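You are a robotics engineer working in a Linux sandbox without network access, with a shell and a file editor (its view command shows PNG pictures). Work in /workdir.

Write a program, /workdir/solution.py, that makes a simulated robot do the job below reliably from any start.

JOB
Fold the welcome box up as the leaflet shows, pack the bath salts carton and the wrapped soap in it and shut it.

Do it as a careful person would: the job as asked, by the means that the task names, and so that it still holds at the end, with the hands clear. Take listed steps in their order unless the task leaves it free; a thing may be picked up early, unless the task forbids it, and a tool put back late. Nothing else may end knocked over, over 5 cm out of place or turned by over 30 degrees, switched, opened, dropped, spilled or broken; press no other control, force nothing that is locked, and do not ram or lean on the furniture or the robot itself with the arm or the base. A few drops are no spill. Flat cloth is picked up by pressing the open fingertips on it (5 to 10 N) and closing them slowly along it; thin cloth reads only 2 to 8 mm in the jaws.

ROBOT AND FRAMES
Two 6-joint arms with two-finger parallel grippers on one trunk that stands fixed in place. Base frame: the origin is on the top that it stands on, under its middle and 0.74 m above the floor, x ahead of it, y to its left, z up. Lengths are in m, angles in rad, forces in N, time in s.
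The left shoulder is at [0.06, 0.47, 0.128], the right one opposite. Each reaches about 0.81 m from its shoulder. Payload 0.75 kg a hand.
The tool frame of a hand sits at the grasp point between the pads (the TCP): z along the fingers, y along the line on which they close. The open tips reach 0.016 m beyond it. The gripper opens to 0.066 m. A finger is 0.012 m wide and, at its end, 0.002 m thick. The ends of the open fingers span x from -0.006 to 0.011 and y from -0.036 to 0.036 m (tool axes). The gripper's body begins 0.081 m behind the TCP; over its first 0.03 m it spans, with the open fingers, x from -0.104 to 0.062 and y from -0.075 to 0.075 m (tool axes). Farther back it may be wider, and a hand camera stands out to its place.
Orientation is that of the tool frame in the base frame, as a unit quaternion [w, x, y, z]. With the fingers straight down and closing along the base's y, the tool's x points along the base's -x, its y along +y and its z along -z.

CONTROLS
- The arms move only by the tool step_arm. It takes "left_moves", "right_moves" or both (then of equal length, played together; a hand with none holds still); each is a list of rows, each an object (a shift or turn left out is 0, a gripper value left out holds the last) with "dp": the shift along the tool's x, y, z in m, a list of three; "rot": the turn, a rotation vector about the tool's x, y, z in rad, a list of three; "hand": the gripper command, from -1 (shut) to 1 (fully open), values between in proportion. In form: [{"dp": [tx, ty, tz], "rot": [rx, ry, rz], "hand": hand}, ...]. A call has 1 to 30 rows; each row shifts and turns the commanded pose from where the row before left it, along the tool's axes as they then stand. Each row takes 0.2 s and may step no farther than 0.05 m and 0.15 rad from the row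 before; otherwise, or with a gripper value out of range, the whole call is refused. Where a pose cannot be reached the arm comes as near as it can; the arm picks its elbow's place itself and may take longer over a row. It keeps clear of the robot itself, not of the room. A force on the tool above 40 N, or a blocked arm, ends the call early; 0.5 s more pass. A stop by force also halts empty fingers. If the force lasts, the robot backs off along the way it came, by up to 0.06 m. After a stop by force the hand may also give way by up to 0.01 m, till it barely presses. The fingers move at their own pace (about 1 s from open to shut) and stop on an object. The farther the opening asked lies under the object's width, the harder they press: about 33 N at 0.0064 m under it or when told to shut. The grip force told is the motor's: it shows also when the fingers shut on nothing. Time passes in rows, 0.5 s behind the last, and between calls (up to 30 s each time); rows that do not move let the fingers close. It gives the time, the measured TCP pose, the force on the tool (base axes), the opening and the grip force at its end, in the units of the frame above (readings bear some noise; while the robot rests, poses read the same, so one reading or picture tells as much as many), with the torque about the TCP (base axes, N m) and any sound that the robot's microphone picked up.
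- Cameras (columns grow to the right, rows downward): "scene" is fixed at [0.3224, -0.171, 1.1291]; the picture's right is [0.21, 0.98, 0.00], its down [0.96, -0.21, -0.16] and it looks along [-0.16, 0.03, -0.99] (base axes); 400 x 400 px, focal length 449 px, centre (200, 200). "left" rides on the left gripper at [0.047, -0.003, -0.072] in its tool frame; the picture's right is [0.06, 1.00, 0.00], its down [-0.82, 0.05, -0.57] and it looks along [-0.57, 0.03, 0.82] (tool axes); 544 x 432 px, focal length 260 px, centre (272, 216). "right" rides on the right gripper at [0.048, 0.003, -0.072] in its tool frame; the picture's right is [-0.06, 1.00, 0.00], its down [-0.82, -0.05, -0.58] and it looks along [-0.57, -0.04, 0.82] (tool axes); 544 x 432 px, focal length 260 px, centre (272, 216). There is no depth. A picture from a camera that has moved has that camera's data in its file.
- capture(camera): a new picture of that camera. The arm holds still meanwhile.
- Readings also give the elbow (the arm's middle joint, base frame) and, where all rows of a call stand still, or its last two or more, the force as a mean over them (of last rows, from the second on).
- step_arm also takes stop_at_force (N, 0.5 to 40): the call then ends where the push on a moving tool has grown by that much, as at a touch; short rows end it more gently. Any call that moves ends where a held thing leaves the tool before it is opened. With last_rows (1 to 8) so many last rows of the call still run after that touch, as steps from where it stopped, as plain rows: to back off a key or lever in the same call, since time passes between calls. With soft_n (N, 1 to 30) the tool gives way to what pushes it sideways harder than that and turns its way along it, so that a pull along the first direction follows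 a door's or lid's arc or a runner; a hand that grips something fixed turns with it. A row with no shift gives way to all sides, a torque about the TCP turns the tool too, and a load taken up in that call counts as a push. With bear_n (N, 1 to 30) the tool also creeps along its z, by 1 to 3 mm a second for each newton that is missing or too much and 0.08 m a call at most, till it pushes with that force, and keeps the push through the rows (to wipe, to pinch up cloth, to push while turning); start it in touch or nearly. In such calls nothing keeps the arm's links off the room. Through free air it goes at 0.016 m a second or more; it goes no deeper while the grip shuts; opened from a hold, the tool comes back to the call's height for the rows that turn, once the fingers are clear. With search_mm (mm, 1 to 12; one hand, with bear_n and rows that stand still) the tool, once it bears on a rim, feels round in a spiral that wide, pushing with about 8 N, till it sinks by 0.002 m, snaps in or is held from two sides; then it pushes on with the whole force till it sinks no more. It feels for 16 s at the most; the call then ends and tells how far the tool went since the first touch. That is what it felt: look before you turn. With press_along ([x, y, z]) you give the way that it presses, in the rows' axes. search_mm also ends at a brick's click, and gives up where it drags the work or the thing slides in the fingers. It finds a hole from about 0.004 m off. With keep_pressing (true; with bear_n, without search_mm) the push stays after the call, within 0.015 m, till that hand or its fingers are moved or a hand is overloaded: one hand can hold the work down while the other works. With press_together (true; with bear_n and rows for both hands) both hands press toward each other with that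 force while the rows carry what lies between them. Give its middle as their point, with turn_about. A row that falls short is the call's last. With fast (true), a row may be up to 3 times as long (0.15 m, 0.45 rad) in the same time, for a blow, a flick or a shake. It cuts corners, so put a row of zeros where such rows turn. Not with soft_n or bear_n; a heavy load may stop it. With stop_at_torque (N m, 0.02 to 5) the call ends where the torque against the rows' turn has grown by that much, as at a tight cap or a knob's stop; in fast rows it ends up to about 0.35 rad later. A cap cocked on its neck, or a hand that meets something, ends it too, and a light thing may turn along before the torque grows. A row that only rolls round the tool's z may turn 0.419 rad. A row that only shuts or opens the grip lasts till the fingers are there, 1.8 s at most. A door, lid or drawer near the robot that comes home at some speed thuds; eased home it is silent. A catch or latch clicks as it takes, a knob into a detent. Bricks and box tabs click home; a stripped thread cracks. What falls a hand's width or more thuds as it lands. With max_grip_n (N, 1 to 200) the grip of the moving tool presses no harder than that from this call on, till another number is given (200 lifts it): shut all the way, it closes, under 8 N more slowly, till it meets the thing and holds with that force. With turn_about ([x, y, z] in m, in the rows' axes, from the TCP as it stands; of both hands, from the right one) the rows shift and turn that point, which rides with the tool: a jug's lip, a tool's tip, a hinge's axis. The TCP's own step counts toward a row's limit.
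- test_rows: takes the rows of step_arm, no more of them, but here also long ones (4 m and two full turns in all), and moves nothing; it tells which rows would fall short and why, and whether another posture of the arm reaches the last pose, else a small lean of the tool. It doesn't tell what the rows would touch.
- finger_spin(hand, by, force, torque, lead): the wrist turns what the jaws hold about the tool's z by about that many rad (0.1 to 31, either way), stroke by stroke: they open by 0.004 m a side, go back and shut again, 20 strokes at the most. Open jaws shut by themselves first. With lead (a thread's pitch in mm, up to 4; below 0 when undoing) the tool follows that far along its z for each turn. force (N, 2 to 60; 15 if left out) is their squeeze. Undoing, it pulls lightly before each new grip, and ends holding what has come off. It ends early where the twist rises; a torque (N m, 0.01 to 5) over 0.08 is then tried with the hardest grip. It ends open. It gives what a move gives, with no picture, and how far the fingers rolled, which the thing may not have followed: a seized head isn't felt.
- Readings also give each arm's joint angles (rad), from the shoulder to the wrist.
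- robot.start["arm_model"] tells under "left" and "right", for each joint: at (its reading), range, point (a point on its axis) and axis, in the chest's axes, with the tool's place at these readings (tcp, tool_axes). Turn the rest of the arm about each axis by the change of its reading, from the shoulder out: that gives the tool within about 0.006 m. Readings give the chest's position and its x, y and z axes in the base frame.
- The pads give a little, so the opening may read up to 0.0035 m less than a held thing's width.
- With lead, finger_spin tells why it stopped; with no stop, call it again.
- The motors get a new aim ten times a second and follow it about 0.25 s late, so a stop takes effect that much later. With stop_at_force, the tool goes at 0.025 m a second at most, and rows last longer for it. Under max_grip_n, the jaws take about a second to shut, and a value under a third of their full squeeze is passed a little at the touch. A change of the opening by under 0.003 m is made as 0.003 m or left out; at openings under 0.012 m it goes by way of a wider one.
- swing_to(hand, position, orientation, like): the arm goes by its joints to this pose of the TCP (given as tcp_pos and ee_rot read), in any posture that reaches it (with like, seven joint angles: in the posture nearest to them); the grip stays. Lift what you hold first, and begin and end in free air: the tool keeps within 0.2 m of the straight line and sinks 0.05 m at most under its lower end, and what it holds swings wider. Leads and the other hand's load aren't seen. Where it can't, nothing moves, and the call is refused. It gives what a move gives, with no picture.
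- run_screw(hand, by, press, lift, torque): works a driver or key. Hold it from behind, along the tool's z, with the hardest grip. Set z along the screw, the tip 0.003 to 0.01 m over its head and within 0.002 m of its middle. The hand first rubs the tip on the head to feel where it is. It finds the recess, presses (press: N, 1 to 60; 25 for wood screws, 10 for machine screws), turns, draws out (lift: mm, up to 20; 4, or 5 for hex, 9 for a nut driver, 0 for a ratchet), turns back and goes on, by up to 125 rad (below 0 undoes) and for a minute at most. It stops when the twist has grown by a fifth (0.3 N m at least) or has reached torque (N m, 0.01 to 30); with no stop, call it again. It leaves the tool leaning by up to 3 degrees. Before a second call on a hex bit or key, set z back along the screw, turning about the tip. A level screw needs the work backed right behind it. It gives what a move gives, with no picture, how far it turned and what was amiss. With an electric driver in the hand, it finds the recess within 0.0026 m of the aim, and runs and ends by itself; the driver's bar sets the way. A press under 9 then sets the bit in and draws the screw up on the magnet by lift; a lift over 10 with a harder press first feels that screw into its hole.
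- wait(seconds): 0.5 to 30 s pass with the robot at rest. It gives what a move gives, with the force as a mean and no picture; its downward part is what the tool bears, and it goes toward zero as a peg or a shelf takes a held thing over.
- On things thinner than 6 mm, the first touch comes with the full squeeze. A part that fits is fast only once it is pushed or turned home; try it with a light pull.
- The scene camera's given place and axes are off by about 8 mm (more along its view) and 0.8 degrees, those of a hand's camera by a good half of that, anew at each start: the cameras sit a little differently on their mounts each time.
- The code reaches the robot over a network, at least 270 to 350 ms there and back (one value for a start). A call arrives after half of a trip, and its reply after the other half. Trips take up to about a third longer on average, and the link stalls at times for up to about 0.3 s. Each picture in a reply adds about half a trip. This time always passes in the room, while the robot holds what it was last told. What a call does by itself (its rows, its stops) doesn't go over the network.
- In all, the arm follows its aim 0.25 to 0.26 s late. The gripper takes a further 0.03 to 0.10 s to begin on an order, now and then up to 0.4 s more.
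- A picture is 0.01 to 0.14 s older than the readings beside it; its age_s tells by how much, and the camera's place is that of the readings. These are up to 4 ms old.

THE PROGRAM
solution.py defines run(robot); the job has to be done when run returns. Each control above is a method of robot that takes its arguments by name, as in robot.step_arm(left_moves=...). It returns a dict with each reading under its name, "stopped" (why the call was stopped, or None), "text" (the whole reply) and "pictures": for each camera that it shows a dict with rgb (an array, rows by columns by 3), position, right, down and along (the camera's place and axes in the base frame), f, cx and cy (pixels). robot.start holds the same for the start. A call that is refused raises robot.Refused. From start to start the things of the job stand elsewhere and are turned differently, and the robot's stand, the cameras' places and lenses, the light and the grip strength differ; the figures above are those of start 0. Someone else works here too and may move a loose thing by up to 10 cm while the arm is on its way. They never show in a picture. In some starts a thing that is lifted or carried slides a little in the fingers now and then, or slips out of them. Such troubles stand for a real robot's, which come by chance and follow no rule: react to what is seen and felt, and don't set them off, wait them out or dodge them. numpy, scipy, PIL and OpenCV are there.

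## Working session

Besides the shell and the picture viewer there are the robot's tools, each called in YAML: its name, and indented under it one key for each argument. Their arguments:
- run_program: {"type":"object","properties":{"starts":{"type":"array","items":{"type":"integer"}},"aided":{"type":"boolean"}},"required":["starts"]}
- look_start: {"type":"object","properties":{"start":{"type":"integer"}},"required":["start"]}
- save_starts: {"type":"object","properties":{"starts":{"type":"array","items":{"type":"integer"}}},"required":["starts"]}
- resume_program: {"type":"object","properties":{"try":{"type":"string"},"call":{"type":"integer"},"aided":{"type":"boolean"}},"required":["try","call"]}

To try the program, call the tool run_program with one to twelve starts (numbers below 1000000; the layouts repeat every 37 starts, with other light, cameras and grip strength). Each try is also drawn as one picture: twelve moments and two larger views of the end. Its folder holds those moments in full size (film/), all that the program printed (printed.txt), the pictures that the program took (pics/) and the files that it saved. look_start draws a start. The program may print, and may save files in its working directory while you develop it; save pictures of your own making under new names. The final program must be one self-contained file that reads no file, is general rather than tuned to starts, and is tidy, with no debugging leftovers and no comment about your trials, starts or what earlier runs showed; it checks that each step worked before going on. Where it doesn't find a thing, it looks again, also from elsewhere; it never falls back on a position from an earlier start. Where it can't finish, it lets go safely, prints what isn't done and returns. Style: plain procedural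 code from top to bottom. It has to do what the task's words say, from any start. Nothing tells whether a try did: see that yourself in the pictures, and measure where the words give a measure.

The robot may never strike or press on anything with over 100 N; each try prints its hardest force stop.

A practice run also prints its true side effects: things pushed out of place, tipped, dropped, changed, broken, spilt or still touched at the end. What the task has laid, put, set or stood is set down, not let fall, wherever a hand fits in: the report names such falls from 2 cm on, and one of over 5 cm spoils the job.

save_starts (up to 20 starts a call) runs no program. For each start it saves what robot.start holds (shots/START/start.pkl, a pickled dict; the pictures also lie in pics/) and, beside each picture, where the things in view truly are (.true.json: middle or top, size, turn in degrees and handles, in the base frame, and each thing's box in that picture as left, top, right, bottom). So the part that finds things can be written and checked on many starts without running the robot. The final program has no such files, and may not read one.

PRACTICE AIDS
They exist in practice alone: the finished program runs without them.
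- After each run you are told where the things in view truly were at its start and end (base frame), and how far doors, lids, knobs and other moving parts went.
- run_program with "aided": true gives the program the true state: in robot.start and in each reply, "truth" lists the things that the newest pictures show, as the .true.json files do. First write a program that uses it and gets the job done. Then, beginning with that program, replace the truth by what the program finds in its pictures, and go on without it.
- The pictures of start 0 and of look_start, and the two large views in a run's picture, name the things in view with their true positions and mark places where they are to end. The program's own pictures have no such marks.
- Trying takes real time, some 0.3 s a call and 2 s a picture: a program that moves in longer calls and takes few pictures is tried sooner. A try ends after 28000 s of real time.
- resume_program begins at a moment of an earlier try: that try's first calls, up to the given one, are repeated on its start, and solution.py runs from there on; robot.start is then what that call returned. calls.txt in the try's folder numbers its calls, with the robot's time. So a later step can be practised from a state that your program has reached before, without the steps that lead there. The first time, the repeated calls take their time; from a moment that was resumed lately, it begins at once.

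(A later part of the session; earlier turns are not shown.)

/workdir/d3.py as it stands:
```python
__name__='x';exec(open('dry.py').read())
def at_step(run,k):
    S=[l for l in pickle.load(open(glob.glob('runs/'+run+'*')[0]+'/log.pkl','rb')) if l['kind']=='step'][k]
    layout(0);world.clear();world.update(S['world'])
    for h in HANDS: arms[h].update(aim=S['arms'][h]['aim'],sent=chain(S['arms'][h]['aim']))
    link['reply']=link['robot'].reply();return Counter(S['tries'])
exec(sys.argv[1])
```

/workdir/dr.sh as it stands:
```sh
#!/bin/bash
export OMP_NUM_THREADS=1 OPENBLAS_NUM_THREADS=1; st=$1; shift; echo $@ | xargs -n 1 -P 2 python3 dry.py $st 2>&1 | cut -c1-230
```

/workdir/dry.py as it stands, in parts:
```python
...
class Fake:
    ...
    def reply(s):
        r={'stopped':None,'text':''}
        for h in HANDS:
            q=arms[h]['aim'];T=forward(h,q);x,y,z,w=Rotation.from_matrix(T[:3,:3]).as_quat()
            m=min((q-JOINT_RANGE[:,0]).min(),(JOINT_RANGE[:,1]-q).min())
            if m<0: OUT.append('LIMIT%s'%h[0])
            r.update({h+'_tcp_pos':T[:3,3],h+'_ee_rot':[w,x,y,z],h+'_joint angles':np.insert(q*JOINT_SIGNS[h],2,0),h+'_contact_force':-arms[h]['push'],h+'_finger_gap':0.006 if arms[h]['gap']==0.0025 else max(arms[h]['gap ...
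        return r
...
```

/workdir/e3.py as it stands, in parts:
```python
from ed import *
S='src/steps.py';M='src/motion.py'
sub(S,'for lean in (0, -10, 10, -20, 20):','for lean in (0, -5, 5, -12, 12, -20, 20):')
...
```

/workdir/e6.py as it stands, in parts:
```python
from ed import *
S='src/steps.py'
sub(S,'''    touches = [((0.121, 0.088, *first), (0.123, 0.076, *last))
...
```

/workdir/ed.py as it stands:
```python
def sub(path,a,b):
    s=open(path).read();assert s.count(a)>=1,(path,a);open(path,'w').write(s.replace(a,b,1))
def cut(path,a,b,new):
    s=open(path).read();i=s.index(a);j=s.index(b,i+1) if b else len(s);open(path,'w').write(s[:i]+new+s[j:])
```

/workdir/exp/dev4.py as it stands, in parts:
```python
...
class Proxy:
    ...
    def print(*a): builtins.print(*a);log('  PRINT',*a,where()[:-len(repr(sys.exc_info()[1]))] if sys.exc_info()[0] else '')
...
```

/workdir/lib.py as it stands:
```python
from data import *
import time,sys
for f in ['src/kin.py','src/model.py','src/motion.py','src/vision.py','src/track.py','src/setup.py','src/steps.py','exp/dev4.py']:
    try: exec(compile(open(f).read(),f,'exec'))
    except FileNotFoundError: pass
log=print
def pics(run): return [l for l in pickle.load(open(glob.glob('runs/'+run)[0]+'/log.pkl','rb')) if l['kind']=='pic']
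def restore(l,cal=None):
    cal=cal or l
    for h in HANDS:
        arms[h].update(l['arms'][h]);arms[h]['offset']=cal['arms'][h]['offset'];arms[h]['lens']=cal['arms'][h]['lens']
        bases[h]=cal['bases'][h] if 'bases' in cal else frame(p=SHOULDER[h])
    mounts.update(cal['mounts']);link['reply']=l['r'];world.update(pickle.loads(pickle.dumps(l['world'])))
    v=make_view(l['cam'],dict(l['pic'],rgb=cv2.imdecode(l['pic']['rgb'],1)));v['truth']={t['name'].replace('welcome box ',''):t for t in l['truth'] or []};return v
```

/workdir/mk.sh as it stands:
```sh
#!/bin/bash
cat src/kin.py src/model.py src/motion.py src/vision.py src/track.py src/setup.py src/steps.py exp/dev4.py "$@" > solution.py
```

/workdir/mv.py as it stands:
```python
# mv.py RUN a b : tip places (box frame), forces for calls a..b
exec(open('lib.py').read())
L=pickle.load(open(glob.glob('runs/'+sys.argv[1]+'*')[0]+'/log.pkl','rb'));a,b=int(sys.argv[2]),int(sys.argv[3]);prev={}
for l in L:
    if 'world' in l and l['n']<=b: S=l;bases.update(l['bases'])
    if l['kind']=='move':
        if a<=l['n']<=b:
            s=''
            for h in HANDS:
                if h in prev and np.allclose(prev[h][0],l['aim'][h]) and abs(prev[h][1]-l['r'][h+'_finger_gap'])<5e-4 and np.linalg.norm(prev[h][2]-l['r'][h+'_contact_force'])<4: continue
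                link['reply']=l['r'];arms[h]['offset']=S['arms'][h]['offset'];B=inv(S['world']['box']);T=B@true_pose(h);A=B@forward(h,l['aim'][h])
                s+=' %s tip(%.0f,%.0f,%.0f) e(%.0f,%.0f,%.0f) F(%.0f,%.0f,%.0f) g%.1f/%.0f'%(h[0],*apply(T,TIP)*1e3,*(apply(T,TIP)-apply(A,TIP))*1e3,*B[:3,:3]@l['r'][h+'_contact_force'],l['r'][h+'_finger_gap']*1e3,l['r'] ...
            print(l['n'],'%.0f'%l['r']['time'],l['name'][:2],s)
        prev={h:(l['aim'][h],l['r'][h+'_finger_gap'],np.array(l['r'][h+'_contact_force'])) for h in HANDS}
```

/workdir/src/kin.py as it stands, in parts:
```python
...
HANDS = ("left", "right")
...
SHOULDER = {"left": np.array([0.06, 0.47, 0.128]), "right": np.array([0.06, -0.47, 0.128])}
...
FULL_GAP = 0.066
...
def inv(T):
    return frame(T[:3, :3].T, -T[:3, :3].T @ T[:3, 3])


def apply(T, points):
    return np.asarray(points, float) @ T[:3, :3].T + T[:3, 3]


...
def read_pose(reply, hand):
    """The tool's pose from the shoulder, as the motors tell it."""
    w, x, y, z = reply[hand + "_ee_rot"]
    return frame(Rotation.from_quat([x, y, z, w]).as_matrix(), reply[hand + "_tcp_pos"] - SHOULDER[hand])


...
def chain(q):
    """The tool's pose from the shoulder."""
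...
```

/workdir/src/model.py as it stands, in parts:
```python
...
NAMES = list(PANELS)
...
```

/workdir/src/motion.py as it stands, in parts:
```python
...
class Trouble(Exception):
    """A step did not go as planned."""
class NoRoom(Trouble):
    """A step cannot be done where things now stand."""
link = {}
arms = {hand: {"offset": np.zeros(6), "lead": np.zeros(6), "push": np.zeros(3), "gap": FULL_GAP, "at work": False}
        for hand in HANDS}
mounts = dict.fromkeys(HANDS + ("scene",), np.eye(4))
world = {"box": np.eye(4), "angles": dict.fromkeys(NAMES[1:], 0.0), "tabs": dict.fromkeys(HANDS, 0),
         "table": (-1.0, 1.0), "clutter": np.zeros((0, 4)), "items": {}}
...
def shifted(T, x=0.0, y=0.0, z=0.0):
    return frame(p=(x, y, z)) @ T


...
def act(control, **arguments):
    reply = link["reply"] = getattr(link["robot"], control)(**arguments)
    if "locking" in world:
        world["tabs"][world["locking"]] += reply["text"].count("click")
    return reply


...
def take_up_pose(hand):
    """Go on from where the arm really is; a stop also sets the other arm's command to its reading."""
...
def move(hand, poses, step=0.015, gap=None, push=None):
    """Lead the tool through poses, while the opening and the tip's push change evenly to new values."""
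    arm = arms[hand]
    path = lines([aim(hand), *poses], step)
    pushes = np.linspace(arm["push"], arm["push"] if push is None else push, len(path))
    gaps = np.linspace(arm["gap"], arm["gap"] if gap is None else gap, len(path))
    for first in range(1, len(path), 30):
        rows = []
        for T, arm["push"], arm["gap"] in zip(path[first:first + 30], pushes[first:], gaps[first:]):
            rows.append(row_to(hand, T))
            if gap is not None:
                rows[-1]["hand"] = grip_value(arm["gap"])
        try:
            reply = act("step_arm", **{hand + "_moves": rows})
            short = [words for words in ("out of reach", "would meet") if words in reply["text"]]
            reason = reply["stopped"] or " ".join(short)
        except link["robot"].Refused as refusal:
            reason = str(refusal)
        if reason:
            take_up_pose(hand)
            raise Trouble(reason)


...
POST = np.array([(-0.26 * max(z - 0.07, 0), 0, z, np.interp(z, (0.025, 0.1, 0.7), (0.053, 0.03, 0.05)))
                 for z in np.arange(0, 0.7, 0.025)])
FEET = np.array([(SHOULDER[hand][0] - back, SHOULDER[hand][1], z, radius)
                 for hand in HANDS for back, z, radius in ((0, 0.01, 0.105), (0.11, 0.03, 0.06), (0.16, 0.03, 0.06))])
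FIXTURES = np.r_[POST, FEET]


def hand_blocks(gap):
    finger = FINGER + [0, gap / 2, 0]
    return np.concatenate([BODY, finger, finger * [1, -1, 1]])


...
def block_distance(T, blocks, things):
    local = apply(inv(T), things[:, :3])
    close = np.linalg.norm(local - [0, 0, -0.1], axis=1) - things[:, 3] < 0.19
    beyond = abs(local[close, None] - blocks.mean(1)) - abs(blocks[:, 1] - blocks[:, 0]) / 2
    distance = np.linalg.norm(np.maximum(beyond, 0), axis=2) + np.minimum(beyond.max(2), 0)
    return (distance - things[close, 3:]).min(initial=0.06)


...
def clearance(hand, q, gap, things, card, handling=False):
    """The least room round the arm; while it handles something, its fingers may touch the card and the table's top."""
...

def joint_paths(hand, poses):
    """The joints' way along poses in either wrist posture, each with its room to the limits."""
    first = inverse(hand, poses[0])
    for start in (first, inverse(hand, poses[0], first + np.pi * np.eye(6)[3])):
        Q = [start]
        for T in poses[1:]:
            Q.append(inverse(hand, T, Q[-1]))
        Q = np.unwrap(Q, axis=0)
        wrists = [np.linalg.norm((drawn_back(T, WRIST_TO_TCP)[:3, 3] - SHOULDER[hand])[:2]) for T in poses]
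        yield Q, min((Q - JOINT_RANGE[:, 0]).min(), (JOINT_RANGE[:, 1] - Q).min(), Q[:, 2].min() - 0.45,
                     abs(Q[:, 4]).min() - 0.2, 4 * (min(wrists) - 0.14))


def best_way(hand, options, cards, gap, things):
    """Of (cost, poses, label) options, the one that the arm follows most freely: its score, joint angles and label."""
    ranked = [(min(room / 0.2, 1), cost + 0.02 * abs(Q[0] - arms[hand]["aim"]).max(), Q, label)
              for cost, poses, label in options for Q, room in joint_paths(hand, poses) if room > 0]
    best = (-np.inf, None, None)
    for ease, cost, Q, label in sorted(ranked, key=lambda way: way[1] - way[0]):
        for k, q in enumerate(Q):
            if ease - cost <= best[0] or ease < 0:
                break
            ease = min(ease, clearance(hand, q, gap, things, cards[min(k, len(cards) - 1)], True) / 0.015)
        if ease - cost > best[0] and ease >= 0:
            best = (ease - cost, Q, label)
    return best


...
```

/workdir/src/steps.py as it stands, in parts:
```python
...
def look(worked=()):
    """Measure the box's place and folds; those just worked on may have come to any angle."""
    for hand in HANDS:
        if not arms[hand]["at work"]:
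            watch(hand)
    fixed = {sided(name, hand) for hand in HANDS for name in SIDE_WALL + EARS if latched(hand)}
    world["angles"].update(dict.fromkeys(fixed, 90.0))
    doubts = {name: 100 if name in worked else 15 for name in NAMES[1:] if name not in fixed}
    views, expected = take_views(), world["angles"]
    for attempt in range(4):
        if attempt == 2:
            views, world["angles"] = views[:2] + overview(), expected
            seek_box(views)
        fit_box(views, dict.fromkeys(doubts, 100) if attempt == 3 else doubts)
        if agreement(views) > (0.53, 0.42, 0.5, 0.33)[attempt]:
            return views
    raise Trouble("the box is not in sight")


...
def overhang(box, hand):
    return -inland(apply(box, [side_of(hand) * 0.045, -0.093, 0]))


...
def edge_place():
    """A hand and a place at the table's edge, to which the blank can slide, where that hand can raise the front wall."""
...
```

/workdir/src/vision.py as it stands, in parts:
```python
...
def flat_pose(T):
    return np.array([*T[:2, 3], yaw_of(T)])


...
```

```bash
cd /workdir && cat > st6.py <<'E'
exec(open('lib.py').read())
P=[];B=[]
for d in sorted(sum([glob.glob('runs/'+a+'*') for a in sys.argv[1:]],[])):
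    try: L=pickle.load(open(d+'/log.pkl','rb'))
    except: continue
    tag='';bp={};bb={}
    for l in L:
        if l['kind']=='step': tag=l['tag']
        if l['kind']!='move': continue
        for h in HANDS:
            T=shifted(read_pose(l['r'],h),*SHOULDER[h]);b=hand_blocks(l['r'][h+'_finger_gap'])
            ds=[block_distance(T,b[i:i+1],POST) for i in range(5)] if np.linalg.norm(T[:2,3])<0.25 else [1];bp[tag]=min(bp.get(tag,(999,)),(round(min(ds)*1e3),int(np.argmin(ds)),d[5:],l['n'],tag))
            tur=np.array([[*SHOULDER[h][:2],z,0] for z in (0.06,0.09,0.12)])
            loc=apply(inv(T),tur[:,:3]);be=abs(loc[:,None]-b.mean(1))-abs(b[:,1]-b[:,0])/2;dd=np.linalg.norm(np.maximum(be,0),axis=2).min(0)
            bb[tag]=min(bb.get(tag,(999,)),(round(dd.min()*1e3),int(dd.argmin()),d[5:],l['n'],tag))
    P+=bp.values();B+=bb.values()
print(*sorted(P)[:14],sep='\n');print();print(*sorted(B)[:10],sep='\n')
E
python3 st6.py 067 068 069 071 074
```

```text
(-4, 0, '069_start131', 206, 'box between the arms')
(-4, 3, '074_start178', 786, 'lid shut')
(-1, 0, '074_start169', 182, 'back wall up')
(-1, 3, '074_start179', 869, 'lid shut')
(0, 0, '074_start159', 211, 'back wall up')
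(0, 3, '068_start80', 242, 'box between the arms')
(0, 3, '071_start149', 794, 'lid shut')
(2, 3, '068_start99', 216, 'box between the arms')
(4, 3, '067_start40', 220, 'box between the arms')
(4, 3, '068_start104', 804, 'lid shut')
(5, 0, '074_start179', 637, 'wrapped soap packed')
(5, 3, '068_start103', 828, 'lid shut')
(5, 3, '069_start138', 913, 'lid shut')
(6, 4, '074_start178', 631, 'wing crease+')

(88, 2, '069_start127', 551, 'wrapped soap packed')
(96, 3, '074_start160', 464, 'bath salts carton packed')
(99, 3, '071_start147', 491, 'side wall+')
(100, 3, '074_start170', 90, 'front wall up')
(103, 3, '071_start149', 504, 'side wall+')
(104, 10, '068_start104', 41, '')
(105, 3, '068_start99', 407, 'side wall-')
(106, 5, '069_start139', 40, '')
(107, 2, '068_start99', 122, 'front wall up')
(107, 3, '071_start148', 485, 'wrapped soap packed')
```

```bash
cd /workdir && cat > /tmp/t4.py <<'E'
S=[l for l in pickle.load(open('runs/074_start179/log.pkl','rb')) if l['kind']=='step'][8];o=S['arms']['left']['offset'];print(np.degrees(o))
for q in np.radians([[-102.5,3.8,132.3,78,27.2,-106.2],[-100.8,8.4,130.6,84.5,25.7,-112]]): print(block_distance(shifted(chain(q-o),*SHOULDER['left']),hand_blocks(0.002),POST))
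t=at_step('074_start166',4);print(world['angles'])
world['angles']['rim+']=0;world['angles']['inner+']=0
h,g=edge_place();print(h,flat_pose(g),overhang(world['box'],h))
E
python3 d3.py "exec(open('/tmp/t4.py').read())"
```

```text
[ 1.702 -0.229  0.211 -2.701  2.126  1.31 ]
0.013363773239039305
0.0023422912428701856
{'front': 0.0, 'back': 0.0, 'lid': 0.0, 'tuck': 0.0, 'front ear+': 0.0, 'back ear+': 0.0, 'wing+': 0.0, 'outer+': 0.0, 'rim+': 17.5, 'inner+': 0.0, 'front ear-': 0.0, 'back ear-': 0.0, 'wing-': 0.0, 'outer-': 0.0, 'rim-': 0.0, 'inner-': 0.0}
right [-0.004 -0.216 -1.65 ] 0.026482955728085317
```

```bash
cd /workdir && python3 - <<'E'
from ed import *
sub('src/steps.py','''    doubts = {name: 100 if name in worked else 15 for name in NAMES[1:] if name not in fixed}
''','''    doubts = {name: 100 if name in worked else 15 for name, angle in world["angles"].items()
              if name not in fixed and (angle or name in worked)}
''')
sub('src/motion.py','''arms = {hand: {"offset": np.zeros(6), "lead": np.zeros(6), "push": np.zeros(3), "gap": FULL_GAP, "at work": False}
        for hand in HANDS}''','''arms = {hand: {"offset": np.zeros(6), "lead": np.zeros(6), "push": np.zeros(3), "gap": FULL_GAP, "at work": False,
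               "balked": []} for hand in HANDS}''')
sub('src/motion.py','''            reply = act("step_arm", **{hand + "_moves": rows})
            short = [words for words in ("out of reach", "would meet") if words in reply["text"]]
            reason = reply["stopped"] or " ".join(short)
        except link["robot"].Refused as refusal:
            reason = str(refusal)
        if reason:
            take_up_pose(hand)
            raise Trouble(reason)
''','''            reason = act("step_arm", **{hand + "_moves": rows})["stopped"]
        except link["robot"].Refused as refusal:
            reason = str(refusal)
        if reason:
            take_up_pose(hand)
            raise Trouble(reason)
        if "out of reach" in link["reply"]["text"] or "would meet" in link["reply"]["text"]:
            take_up_pose(hand)
            arm["balked"].append(arm["aim"])
            raise NoRoom("the %s arm falls short" % hand)
''')
sub('src/motion.py','''FIXTURES = np.r_[POST, FEET]
''','''FIXTURES = np.r_[POST, FEET]
TRUNK = np.r_[POST, [(*SHOULDER[hand][:2], 0.11, 0.1) for hand in HANDS]]
''')
sub('src/motion.py','''def joint_paths(hand, poses):''','''def willingness(hand, q, gap):
    """From 0 to 1: how readily the robot, which judges its room to itself by the motors' readings, takes this posture."""
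    as_read = shifted(chain(q - arms[hand]["offset"]), *SHOULDER[hand])
    return np.interp(block_distance(as_read, hand_blocks(gap), TRUNK), (-0.004, 0.008), (0, 1))


def joint_paths(hand, poses):''')
sub('src/motion.py','''    ranked = [(min(room / 0.2, 1), cost + 0.02 * abs(Q[0] - arms[hand]["aim"]).max(), Q, label)
              for cost, poses, label in options for Q, room in joint_paths(hand, poses) if room > 0]
''','''    def effort(Q):
        return 0.02 * abs(Q[0] - arms[hand]["aim"]).max() + sum(abs(Q - q).max(1).min() < 0.2 for q in arms[hand]["balked"])

    ranked = [(min(room / 0.2, 1), cost + effort(Q), Q, label)
              for cost, poses, label in options for Q, room in joint_paths(hand, poses) if room > 0]
''')
sub('src/motion.py','''            ease = min(ease, clearance(hand, q, gap, things, cards[min(k, len(cards) - 1)], True) / 0.015)
''','''            ease = min(ease, clearance(hand, q, gap, things, cards[min(k, len(cards) - 1)], True) / 0.015,
                       willingness(hand, q, gap))
''')
E
grep -n 'angles"\]\[' src/steps.py | head -0; python3 mv.py 074_start170 89 94 | cut -c1-120
```

```text
90 148 st  r tip(37,39,23) e(-1,-1,9) F(-1,-0,1) g2.4/0
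91 150 st  r tip(50,11,67) e(1,2,-2) F(0,-0,-2) g2.4/0
92 152 sw  l tip(-146,-86,215) e(1,-1,0) F(-3,-3,-1) g66.0/0
93 154 st  r tip(49,9,68) e(1,-0,-0) F(-1,0,-2) g65.5/0
94 156 sw  r tip(147,-85,214) e(0,-0,-1) F(-1,-1,-2) g65.5/0
```

```bash
cd /workdir && ./mk.sh; timeout 570 ./dr.sh - $(seq 0 36) > v/dry.txt; grep -v " L |" v/dry.txt; grep -c " L |" v/dry.txt; grep -E "^(30|33|22|18|2) " v/dry.txt | cut -c1-200
```

```text
37
2 RF[b 32,22] RF[w 24,32] RF(-8,-19,-58) RF FB(7,-16,-118) FB C(19,0,-90) SF fe be fe be S S P P w w T q q L | 1250s cpu 19
18 RF[b 1,20] RF[w 33,23] RF(-2,-21,-96) RF FB(7,-15,-118) FB C(19,0,-90) SF fe be fe be S S P P w w T q q L | 1236s cpu 23
22 RF[b 33,22] RF(-2,-21,-124) RF FB(7,-15,-118) FB C(19,0,-90) SF fe be fe be S S P P w w T q q L | 1133s cpu 16
30 RF[b 6,26] RF[w 31,23] RF(-5,-21,-124) RF FB(6,-14,-118) FB C(18,-0,-90) SF fe be fe be S S P P w w T q q L | 1194s cpu 21
33 RF[b 1,18] RF[w 34,24] RF(-2,-21,-113) RF FB(7,-15,-118) FB C(19,0,-90) SF fe be fe be S S P P w w T q q L | 1170s cpu 20
```

```bash
cd /workdir && ./mk.sh && grep -c "willingness" solution.py && grep -n "^STATE" solution.py | cut -c1-30; ls runs | tail -1
```

```text
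2
2037:STATE=None
078_start187
```

run_program:
  starts: [196,203,206,207,209,211,217,224,181,153,156,184]
  aided: true

```text
start 196: the program ran to its end; ended at 1347 s after 820 calls; force stops 0; side effects: none; picture: runs/079_start196/film.png
truly, at the start (base frame, m): welcome box middle [0.079, -0.207, 0.001], turned -118.0 degrees; bath salts carton middle [0.186, 0.243, 0.009], turned -24.0 degrees; welcome box inside top [0.082, -0.209, 0.002], turned -118.0 degrees; wrapped soap middle [0.348, 0.073, 0.009], turned 5.0 degrees; welcome box left inner wall middle [0.162, -0.052, 0.001], turned to 0.0 degrees (shut 90.0, open 0.0); welcome box left wall top middle [0.148, -0.079, 0.001], turned to 0.0 degrees (shut 90.0, open 0.0); leaflet middle [0.522, -0.223, 0.133], turned -86.0 degrees; welcome box left back ear middle [0.203, -0.151, 0.001], turned to 0.0 degrees (shut 90.0, open 0.0); welcome box left outer wall middle [0.133, -0.106, 0.001], turned to -0.0 degrees (shut 90.0, open 0.0); welcome box left lid wing middle [0.275, -0.2, 0.001], turned to 0.0 degrees (shut 90.0, open 0.0); welcome box tuck flap middle [0.298, -0.324, 0.001], turned to -0.0 degrees (shut 90.0, open 0.0); welcome box left front ear middle [0.057, -0.072, 0.001], turned to -0.0 degrees (shut 90.0, open 0.0); welcome box lid middle [0.227, -0.286, 0.001], turned to -0.0 degrees (shut 90.0, open 0.0); guest shampoo miniature middle [0.44, 0.25, 0.028], turned 171.0 degrees; welcome box back wall middle [0.153, -0.247, 0.001], turned to -0.0 degrees (shut 90.0, open 0.0); welcome box right lid wing middle [0.182, -0.374, 0.001], turned to 0.0 degrees (shut 90.0, open 0.0)
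truly, at the end (base frame, m): welcome box left wall top middle [0.188, 0.085, 0.058], turned to 89.2 degrees (shut 90.0, open 0.0); welcome box right wall top middle [0.194, -0.082, 0.058], turned to 88.3 degrees (shut 90.0, open 0.0); welcome box left lid wing middle [0.188, 0.075, 0.035], turned to 98.9 degrees (shut 90.0, open 0.0); welcome box left outer wall middle [0.188, 0.087, 0.03], turned to 89.5 degrees (shut 90.0, open 0.0); welcome box right lid wing middle [0.192, -0.073, 0.035], turned to 98.7 degrees (shut 90.0, open 0.0); welcome box left inner wall middle [0.188, 0.082, 0.03], turned to 90.6 degrees (shut 90.0, open 0.0); welcome box right outer wall middle [0.194, -0.085, 0.03], turned to 89.5 degrees (shut 90.0, open 0.0); welcome box right inner wall middle [0.194, -0.08, 0.03], turned to 91.1 degrees (shut 90.0, open 0.0); welcome box lid middle [0.191, 0.001, 0.056], turned to 91.0 degrees (shut 90.0, open 0.0); welcome box front wall middle [0.135, -0.001, 0.029], turned to 89.3 degrees (shut 90.0, open 0.0); welcome box back wall middle [0.246, 0.003, 0.03], turned to 91.1 degrees (shut 90.0, open 0.0); guest shampoo miniature middle [0.44, 0.25, 0.028], turned 171.0 degrees; leaflet middle [0.522, -0.223, 0.133], turned -86.0 degrees
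truly, parts that move: welcome box left inner wall turns from 90 (shut) to 0 (open) degrees: 0 at the start, 0 to 95.6 on the way, 90.6 at the end; welcome box left wall top turns from 90 (shut) to 0 (open) degrees: 0 at the start, -0.1 to 102.9 on the way, 89.2 at the end; welcome box left back ear turns from 90 (shut) to 0 (open) degrees: 0 at the start, 0 to 146.6 on the way, 89.5 at the end; welcome box left outer wall turns from 90 (shut) to 0 (open) degrees: -0 at the start, -0.2 to 90.4 on the way, 89.5 at the end; welcome box left lid wing turns from 90 (shut) to 0 (open) degrees: 0 at the start, -1 to 170.5 on the way, 98.9 at the end; welcome box tuck flap turns from 90 (shut) to 0 (open) degrees: -0 at the start, -0.4 to 121.1 on the way, 88.6 at the end; welcome box left front ear turns from 90 (shut) to 0 (open) degrees: -0 at the start, -27.5 to 145.3 on the way, 89.5 at the end; welcome box lid turns from 90 (shut) to 0 (open) degrees: -0 at the start, -25.4 to 91 on the way, 91 at the end

start 203: the program ran to its end; ended at 1415 s after 844 calls; force stops 0; side effects: none; picture: runs/079_start203/film.png
truly, at the start (base frame, m): welcome box middle [0.071, -0.152, 0.001], turned -96.0 degrees; bath salts carton middle [0.16, 0.084, 0.009], turned 109.0 degrees; welcome box inside top [0.075, -0.152, 0.002], turned -96.0 degrees; wrapped soap middle [0.387, 0.046, 0.009], turned 29.0 degrees; welcome box left lid wing middle [0.25, -0.07, 0.001], turned to 0.0 degrees (shut 90.0, open 0.0); welcome box left back ear middle [0.164, -0.052, 0.001], turned to 0.0 degrees (shut 90.0, open 0.0); welcome box tuck flap middle [0.318, -0.176, 0.001], turned to -0.0 degrees (shut 90.0, open 0.0); welcome box lid middle [0.238,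 -0.168, 0.001], turned to -0.0 degrees (shut 90.0, open 0.0); guest shampoo miniature middle [0.44, 0.25, 0.028], turned 171.0 degrees; welcome box left inner wall middle [0.088, 0.023, 0.001], turned to 0.0 degrees (shut 90.0, open 0.0); welcome box left wall top middle [0.085, -0.007, 0.001], turned to 0.0 degrees (shut 90.0, open 0.0); welcome box right lid wing middle [0.23, -0.266, 0.001], turned to 0.0 degrees (shut 90.0, open 0.0); leaflet middle [0.523, -0.247, 0.133], turned -89.0 degrees; welcome box back wall middle [0.155, -0.16, 0.001], turned to -0.0 degrees (shut 90.0, open 0.0); welcome box left outer wall middle [0.082, -0.038, 0.001], turned to -0.0 degrees (shut 90.0, open 0.0); welcome box right back ear middle [0.143, -0.267, 0.001], turned to 0.0 degrees (shut 90.0, open 0.0)
truly, at the end (base frame, m): welcome box middle [0.187, -0.02, 0.001], turned -87.0 degrees; welcome box left wall top middle [0.184, 0.063, 0.058], turned to 85.7 degrees (shut 90.0, open 0.0); welcome box right wall top middle [0.191, -0.104, 0.058], turned to 89.0 degrees (shut 90.0, open 0.0); welcome box left lid wing middle [0.183, 0.054, 0.035], turned to 98.7 degrees (shut 90.0, open 0.0); welcome box right lid wing middle [0.19, -0.094, 0.035], turned to 99.6 degrees (shut 90.0, open 0.0); welcome box left outer wall middle [0.183, 0.066, 0.03], turned to 89.5 degrees (shut 90.0, open 0.0); welcome box right outer wall middle [0.191, -0.106, 0.03], turned to 89.5 degrees (shut 90.0, open 0.0); welcome box left inner wall middle [0.184, 0.061, 0.03], turned to 93.6 degrees (shut 90.0, open 0.0); welcome box right inner wall middle [0.191, -0.101, 0.03], turned to 90.5 degrees (shut 90.0, open 0.0); welcome box lid middle [0.187, -0.02, 0.056], turned to 91.0 degrees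 (shut 90.0, open 0.0); welcome box front wall middle [0.131, -0.023, 0.029], turned to 89.3 degrees (shut 90.0, open 0.0); welcome box back wall middle [0.243, -0.018, 0.03], turned to 91.1 degrees (shut 90.0, open 0.0); guest shampoo miniature middle [0.44, 0.25, 0.028], turned 171.0 degrees; leaflet middle [0.523, -0.247, 0.133], turned -89.0 degrees
truly, parts that move: welcome box left lid wing turns from 90 (shut) to 0 (open) degrees: 0 at the start, -0.6 to 170.3 on the way, 98.7 at the end; welcome box left back ear turns from 90 (shut) to 0 (open) degrees: 0 at the start, -0.6 to 146.2 on the way, 89.5 at the end; welcome box tuck flap turns from 90 (shut) to 0 (open) degrees: -0 at the start, -7.2 to 121.8 on the way, 88.5 at the end; welcome box lid turns from 90 (shut) to 0 (open) degrees: -0 at the start, -31.9 to 91.1 on the way, 91 at the end; welcome box left inner wall turns from 90 (shut) to 0 (open) degrees: 0 at the start, -0.1 to 109.5 on the way, 93.6 at the end; welcome box left wall top turns from 90 (shut) to 0 (open) degrees: 0 at the start, -0.1 to 88.4 on the way, 85.7 at the end; welcome box right lid wing turns from 90 (shut) to 0 (open) degrees: 0 at the start, -0.5 to 172 on the way, 99.6 at the end; welcome box back wall turns from 90 (shut) to 0 (open) degrees: -0 at the start, -0.1 to 141.4 on the way, 91.1 at the end

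start 206: the program ran to its end; ended at 1341 s after 791 calls; force stops 0; side effects: none; picture: runs/079_start206/film.png
truly, at the start (base frame, m): welcome box middle [0.067, -0.164, 0.001], turned -119.0 degrees; bath salts carton middle [0.151, 0.249, 0.009], turned 121.0 degrees; welcome box inside top [0.071, -0.166, 0.002], turned -119.0 degrees; wrapped soap middle [0.328, 0.15, 0.009], turned -42.0 degrees; welcome box left lid wing middle [0.264, -0.16, 0.001], turned to 0.0 degrees (shut 90.0, open 0.0); guest shampoo miniature middle [0.44, 0.25, 0.028], turned 171.0 degrees; welcome box tuck flap middle [0.285, -0.284, 0.001], turned to -0.0 degrees (shut 90.0, open 0.0); welcome box lid middle [0.214, -0.245, 0.001], turned to -0.0 degrees (shut 90.0, open 0.0); welcome box left back ear middle [0.192, -0.11, 0.001], turned to 0.0 degrees (shut 90.0, open 0.0); leaflet middle [0.528, -0.262, 0.133], turned -91.0 degrees; welcome box left inner wall middle [0.152, -0.011, 0.001], turned to 0.0 degrees (shut 90.0, open 0.0); welcome box back wall middle [0.141, -0.205, 0.001], turned to -0.0 degrees (shut 90.0, open 0.0); welcome box left wall top middle [0.137, -0.037, 0.001], turned to 0.0 degrees (shut 90.0, open 0.0); welcome box right lid wing middle [0.168, -0.333, 0.001], turned to 0.0 degrees (shut 90.0, open 0.0); welcome box left outer wall middle [0.123, -0.064, 0.001], turned to -0.0 degrees (shut 90.0, open 0.0); welcome box right back ear middle [0.088, -0.299, 0.001], turned to 0.0 degrees (shut 90.0, open 0.0)
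truly, at the end (base frame, m): welcome box left wall top middle [0.182, 0.077, 0.058], turned to 88.0 degrees (shut 90.0, open 0.0); welcome box right wall top middle [0.186, -0.091, 0.058], turned to 88.9 degrees (shut 90.0, open 0.0); welcome box left lid wing middle [0.181, 0.067, 0.035], turned to 98.5 degrees (shut 90.0, open 0.0); welcome box right lid wing middle [0.185, -0.081, 0.035], turned to 98.8 degrees (shut 90.0, open 0.0); welcome box left outer wall middle [0.182, 0.079, 0.03], turned to 89.6 degrees (shut 90.0, open 0.0); welcome box left inner wall middle [0.182, 0.074, 0.03], turned to 92.0 degrees (shut 90.0, open 0.0); welcome box right outer wall middle [0.186, -0.093, 0.03], turned to 89.5 degrees (shut 90.0, open 0.0); welcome box right inner wall middle [0.186, -0.088, 0.03], turned to 90.8 degrees (shut 90.0, open 0.0); welcome box lid middle [0.184, -0.007, 0.056], turned to 91.1 degrees (shut 90.0, open 0.0); welcome box front wall middle [0.128, -0.008, 0.029], turned to 89.3 degrees (shut 90.0, open 0.0); welcome box back wall middle [0.24, -0.005, 0.03], turned to 91.1 degrees (shut 90.0, open 0.0); guest shampoo miniature middle [0.44, 0.25, 0.028], turned 171.0 degrees
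truly, parts that move: welcome box left lid wing turns from 90 (shut) to 0 (open) degrees: 0 at the start, -1.5 to 172 on the way, 98.5 at the end; welcome box tuck flap turns from 90 (shut) to 0 (open) degrees: -0 at the start, -3.8 to 120.8 on the way, 88.5 at the end; welcome box lid turns from 90 (shut) to 0 (open) degrees: -0 at the start, -24.5 to 91.1 on the way, 91.1 at the end; welcome box left back ear turns from 90 (shut) to 0 (open) degrees: 0 at the start, 0 to 146.6 on the way, 89.5 at the end; welcome box left inner wall turns from 90 (shut) to 0 (open) degrees: 0 at the start, -0.1 to 107 on the way, 92 at the end; welcome box back wall turns from 90 (shut) to 0 (open) degrees: -0 at the start, -0.2 to 140.9 on the way, 91.1 at the end; welcome box left wall top turns from 90 (shut) to 0 (open) degrees: 0 at the start, -0.1 to 103.7 on the way, 88 at the end; welcome box right lid wing turns from 90 (shut) to 0 (open) degrees: 0 at the start, -0.8 to 171.1 on the way, 98.8 at the end
wrapped soap packed: stopped in row 8 (left hand): the held thing left the tool; the commanded pose is now the measured one

start 207: the program ran to its end; ended at 1416 s after 818 calls; force stops 0; side effects: none; picture: runs/079_start207/film.png
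truly, at the start (base frame, m): welcome box middle [0.115, -0.241, 0.001], turned -124.0 degrees; bath salts carton middle [0.392, 0.039, 0.009], turned 99.0 degrees; welcome box inside top [0.118, -0.243, 0.002], turned -124.0 degrees; wrapped soap middle [-0.004, 0.192, 0.009], turned -33.0 degrees; guest shampoo miniature middle [0.44, 0.25, 0.028], turned 171.0 degrees; leaflet middle [0.498, -0.269, 0.133], turned -85.0 degrees; welcome box tuck flap middle [0.321, -0.379, 0.001], turned to -0.0 degrees (shut 90.0, open 0.0); welcome box lid middle [0.254, -0.335, 0.001], turned to -0.0 degrees (shut 90.0, open 0.0); welcome box right lid wing middle [0.201, -0.418, 0.001], turned to 0.0 degrees (shut 90.0, open 0.0); welcome box left lid wing middle [0.311, -0.254, 0.001], turned to 0.0 degrees (shut 90.0, open 0.0); welcome box back wall middle [0.185, -0.288, 0.001], turned to -0.0 degrees (shut 90.0, open 0.0); welcome box right back ear middle [0.124, -0.377, 0.001], turned to 0.0 degrees (shut 90.0, open 0.0); welcome box left back ear middle [0.244, -0.198, 0.001], turned to 0.0 degrees (shut 90.0, open 0.0); welcome box right outer wall middle [0.051, -0.336, 0.001], turned to -0.0 degrees (shut 90.0, open 0.0); welcome box right wall top middle [0.034, -0.362, 0.001], turned to 0.0 degrees (shut 90.0, open 0.0)
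truly, at the end (base frame, m): welcome box right wall top middle [0.186, -0.1, 0.058], turned to 89.8 degrees (shut 90.0, open 0.0); welcome box left wall top middle [0.19, 0.068, 0.058], turned to 87.3 degrees (shut 90.0, open 0.0); welcome box right lid wing middle [0.185, -0.09, 0.035], turned to 98.7 degrees (shut 90.0, open 0.0); welcome box left lid wing middle [0.188, 0.058, 0.035], turned to 99.4 degrees (shut 90.0, open 0.0); welcome box right outer wall middle [0.186, -0.102, 0.03], turned to 89.5 degrees (shut 90.0, open 0.0); welcome box left outer wall middle [0.19, 0.07, 0.03], turned to 89.6 degrees (shut 90.0, open 0.0); welcome box right inner wall middle [0.186, -0.097, 0.03], turned to 89.4 degrees (shut 90.0, open 0.0); welcome box left inner wall middle [0.19, 0.065, 0.03], turned to 92.5 degrees (shut 90.0, open 0.0); welcome box lid middle [0.188, -0.016, 0.056], turned to 90.9 degrees (shut 90.0, open 0.0); welcome box front wall middle [0.131, -0.015, 0.029], turned to 89.2 degrees (shut 90.0, open 0.0); welcome box back wall middle [0.243, -0.017, 0.03], turned to 91.3 degrees (shut 90.0, open 0.0); guest shampoo miniature middle [0.44, 0.25, 0.028], turned 171.0 degrees; leaflet middle [0.498, -0.269, 0.133], turned -85.0 degrees
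truly, parts that move: welcome box tuck flap turns from 90 (shut) to 0 (open) degrees: -0 at the start, -0.5 to 120.6 on the way, 88.7 at the end; welcome box lid turns from 90 (shut) to 0 (open) degrees: -0 at the start, -25.5 to 90.9 on the way, 90.9 at the end; welcome box right lid wing turns from 90 (shut) to 0 (open) degrees: 0 at the start, -1.6 to 169 on the way, 98.7 at the end; welcome box left lid wing turns from 90 (shut) to 0 (open) degrees: 0 at the start, -0.5 to 171.1 on the way, 99.4 at the end; welcome box back wall turns from 90 (shut) to 0 (open) degrees: -0 at the start, -0.3 to 141.1 on the way, 91.3 at the end; welcome box right back ear turns from 90 (shut) to 0 (open) degrees: 0 at the start, -0.5 to 149.3 on the way, 89.5 at the end; welcome box left back ear turns from 90 (shut) to 0 (open) degrees: 0 at the start, 0 to 146 on the way, 89.5 at the end; welcome box right outer wall turns from 90 (shut) to 0 (open) degrees: -0 at the start, -21.9 to 90.4 on the way, 89.5 at the end
front: the left arm falls short

start 209: the program ran to its end; ended at 1527 s after 937 calls; force stops 0; side effects: none; picture: runs/079_start209/film.png
truly, at the start (base frame, m): welcome box middle [0.15, -0.158, 0.001], turned -89.0 degrees; bath salts carton middle [0.289, 0.102, 0.009], turned -157.0 degrees; welcome box inside top [0.154, -0.158, 0.002], turned -89.0 degrees; wrapped soap middle [0.342, 0.009, 0.009], turned -14.0 degrees; welcome box left lid wing middle [0.317, -0.055, 0.001], turned to 0.0 degrees (shut 90.0, open 0.0); welcome box left back ear middle [0.23, -0.048, 0.001], turned to 0.0 degrees (shut 90.0, open 0.0); guest shampoo miniature middle [0.44, 0.25, 0.028], turned 171.0 degrees; welcome box left inner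 wall middle [0.146, 0.018, 0.001], turned to -0.0 degrees (shut 90.0, open 0.0); welcome box lid middle [0.318, -0.153, 0.001], turned to 0.0 degrees (shut 90.0, open 0.0); welcome box tuck flap middle [0.398, -0.151, 0.001], turned to -0.0 degrees (shut 90.0, open 0.0); welcome box left wall top middle [0.147, -0.012, 0.001], turned to -0.0 degrees (shut 90.0, open 0.0); welcome box right lid wing middle [0.322, -0.252, 0.001], turned to 0.0 degrees (shut 90.0, open 0.0); welcome box left outer wall middle [0.147, -0.043, 0.001], turned to -0.0 degrees (shut 90.0, open 0.0); leaflet middle [0.52, -0.183, 0.133], turned -91.0 degrees; welcome box back wall middle [0.235, -0.156, 0.001], turned to -0.0 degrees (shut 90.0, open 0.0); welcome box right back ear middle [0.236, -0.264, 0.001], turned to 0.0 degrees (shut 90.0, open 0.0)
truly, at the end (base frame, m): welcome box left wall top middle [0.193, 0.086, 0.058], turned to 84.4 degrees (shut 90.0, open 0.0); welcome box right wall top middle [0.194, -0.082, 0.058], turned to 89.1 degrees (shut 90.0, open 0.0); welcome box left lid wing middle [0.192, 0.076, 0.035], turned to 98.8 degrees (shut 90.0, open 0.0); welcome box right lid wing middle [0.193, -0.072, 0.035], turned to 98.3 degrees (shut 90.0, open 0.0); welcome box left outer wall middle [0.193, 0.088, 0.03], turned to 89.5 degrees (shut 90.0, open 0.0); welcome box right outer wall middle [0.194, -0.084, 0.03], turned to 89.5 degrees (shut 90.0, open 0.0); welcome box left inner wall middle [0.193, 0.083, 0.031], turned to 94.8 degrees (shut 90.0, open 0.0); welcome box right inner wall middle [0.194, -0.079, 0.03], turned to 90.5 degrees (shut 90.0, open 0.0); welcome box lid middle [0.193, 0.002, 0.056], turned to 90.9 degrees (shut 90.0, open 0.0);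 welcome box front wall middle [0.137, 0.002, 0.029], turned to 89.3 degrees (shut 90.0, open 0.0); welcome box tuck flap middle [0.139, 0.002, 0.029], turned to 88.6 degrees (shut 90.0, open 0.0); welcome box back wall middle [0.249, 0.003, 0.03], turned to 91.1 degrees (shut 90.0, open 0.0); guest shampoo miniature middle [0.44, 0.25, 0.028], turned 171.0 degrees; leaflet middle [0.52, -0.183, 0.133], turned -91.0 degrees
truly, parts that move: welcome box left lid wing turns from 90 (shut) to 0 (open) degrees: 0 at the start, 0 to 172 on the way, 98.8 at the end; welcome box left back ear turns from 90 (shut) to 0 (open) degrees: 0 at the start, 0 to 145.5 on the way, 89.5 at the end; welcome box left inner wall turns from 90 (shut) to 0 (open) degrees: -0 at the start, -0 to 108.9 on the way, 94.8 at the end; welcome box lid turns from 90 (shut) to 0 (open) degrees: 0 at the start, -28.6 to 90.9 on the way, 90.9 at the end; welcome box tuck flap turns from 90 (shut) to 0 (open) degrees: -0 at the start, -0.9 to 120.9 on the way, 88.6 at the end; welcome box left wall top turns from 90 (shut) to 0 (open) degrees: -0 at the start, -0.1 to 87.7 on the way, 84.4 at the end; welcome box right lid wing turns from 90 (shut) to 0 (open) degrees: 0 at the start, -0.7 to 169.8 on the way, 98.3 at the end; welcome box left outer wall turns from 90 (shut) to 0 (open) degrees: -0 at the start, -0 to 90.4 on the way, 89.5 at the end
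bath salts carton packed: the left hand missed the bath salts carton

start 211: the program ran to its end; ended at 1433 s after 868 calls; force stops 0; side effects: none; picture: runs/079_start211/film.png
truly, at the start (base frame, m): welcome box middle [0.122, -0.146, 0.001], turned -85.0 degrees; bath salts carton middle [0.159, 0.235, 0.009], turned -149.0 degrees; welcome box inside top [0.126, -0.146, 0.002], turned -85.0 degrees; wrapped soap middle [0.29, 0.116, 0.009], turned 153.0 degrees; welcome box right lid wing middle [0.3, -0.229, 0.001], turned to 0.0 degrees (shut 90.0, open 0.0); leaflet middle [0.536, -0.145, 0.133], turned -89.0 degrees; welcome box tuck flap middle [0.369, -0.124, 0.001], turned to -0.0 degrees (shut 90.0, open 0.0); welcome box lid middle [0.289, -0.131, 0.001], turned to -0.0 degrees (shut 90.0, open 0.0); welcome box left lid wing middle [0.282, -0.032, 0.001], turned to 0.0 degrees (shut 90.0, open 0.0); welcome box right back ear middle [0.214, -0.246, 0.001], turned to 0.0 degrees (shut 90.0, open 0.0); welcome box back wall middle [0.206, -0.139, 0.001], turned to -0.0 degrees (shut 90.0, open 0.0); welcome box left back ear middle [0.194, -0.031, 0.001], turned to 0.0 degrees (shut 90.0, open 0.0); welcome box right outer wall middle [0.132, -0.26, 0.001], turned to -0.0 degrees (shut 90.0, open 0.0); welcome box right wall top middle [0.135, -0.291, 0.001], turned to 0.0 degrees (shut 90.0, open 0.0); welcome box left inner wall middle [0.106, 0.029, 0.001], turned to 0.0 degrees (shut 90.0, open 0.0); welcome box right inner wall middle [0.138, -0.321, 0.001], turned to 0.0 degrees (shut 90.0, open 0.0)
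truly, at the end (base frame, m): welcome box left wall top middle [0.187, 0.066, 0.058], turned to 84.9 degrees (shut 90.0, open 0.0); welcome box right wall top middle [0.19, -0.102, 0.058], turned to 88.6 degrees (shut 90.0, open 0.0); welcome box left lid wing middle [0.186, 0.057, 0.035], turned to 98.4 degrees (shut 90.0, open 0.0); welcome box left outer wall middle [0.187, 0.068, 0.03], turned to 89.5 degrees (shut 90.0, open 0.0); welcome box left inner wall middle [0.187, 0.063, 0.03], turned to 94.3 degrees (shut 90.0, open 0.0); welcome box right lid wing middle [0.189, -0.093, 0.035], turned to 97.3 degrees (shut 90.0, open 0.0); welcome box right outer wall middle [0.19, -0.104, 0.03], turned to 89.5 degrees (shut 90.0, open 0.0); welcome box right inner wall middle [0.19, -0.099, 0.03], turned to 90.8 degrees (shut 90.0, open 0.0); welcome box lid middle [0.188, -0.018, 0.056], turned to 91.0 degrees (shut 90.0, open 0.0); welcome box front wall middle [0.132, -0.019, 0.029], turned to 89.3 degrees (shut 90.0, open 0.0); welcome box back wall middle [0.244, -0.017, 0.03], turned to 91.1 degrees (shut 90.0, open 0.0); guest shampoo miniature middle [0.44, 0.25, 0.028], turned 171.0 degrees
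truly, parts that move: welcome box right lid wing turns from 90 (shut) to 0 (open) degrees: 0 at the start, 0 to 169.6 on the way, 97.3 at the end; welcome box tuck flap turns from 90 (shut) to 0 (open) degrees: -0 at the start, -3.3 to 121.1 on the way, 88.6 at the end; welcome box lid turns from 90 (shut) to 0 (open) degrees: -0 at the start, -24.6 to 91 on the way, 91 at the end; welcome box left lid wing turns from 90 (shut) to 0 (open) degrees: 0 at the start, -0.1 to 170.4 on the way, 98.4 at the end; welcome box right back ear turns from 90 (shut) to 0 (open) degrees: 0 at the start, -0.4 to 145.2 on the way, 89.5 at the end; welcome box back wall turns from 90 (shut) to 0 (open) degrees: -0 at the start, -0.1 to 141.5 on the way, 91.1 at the end; welcome box left back ear turns from 90 (shut) to 0 (open) degrees: 0 at the start, -0.9 to 146.7 on the way, 89.5 at the end; welcome box right outer wall turns from 90 (shut) to 0 (open) degrees: -0 at the start, -12.1 to 90.4 on the way, 89.5 at the end

start 217: the program ran to its end; ended at 1484 s after 875 calls; force stops 0; side effects: none; picture: runs/079_start217/film.png
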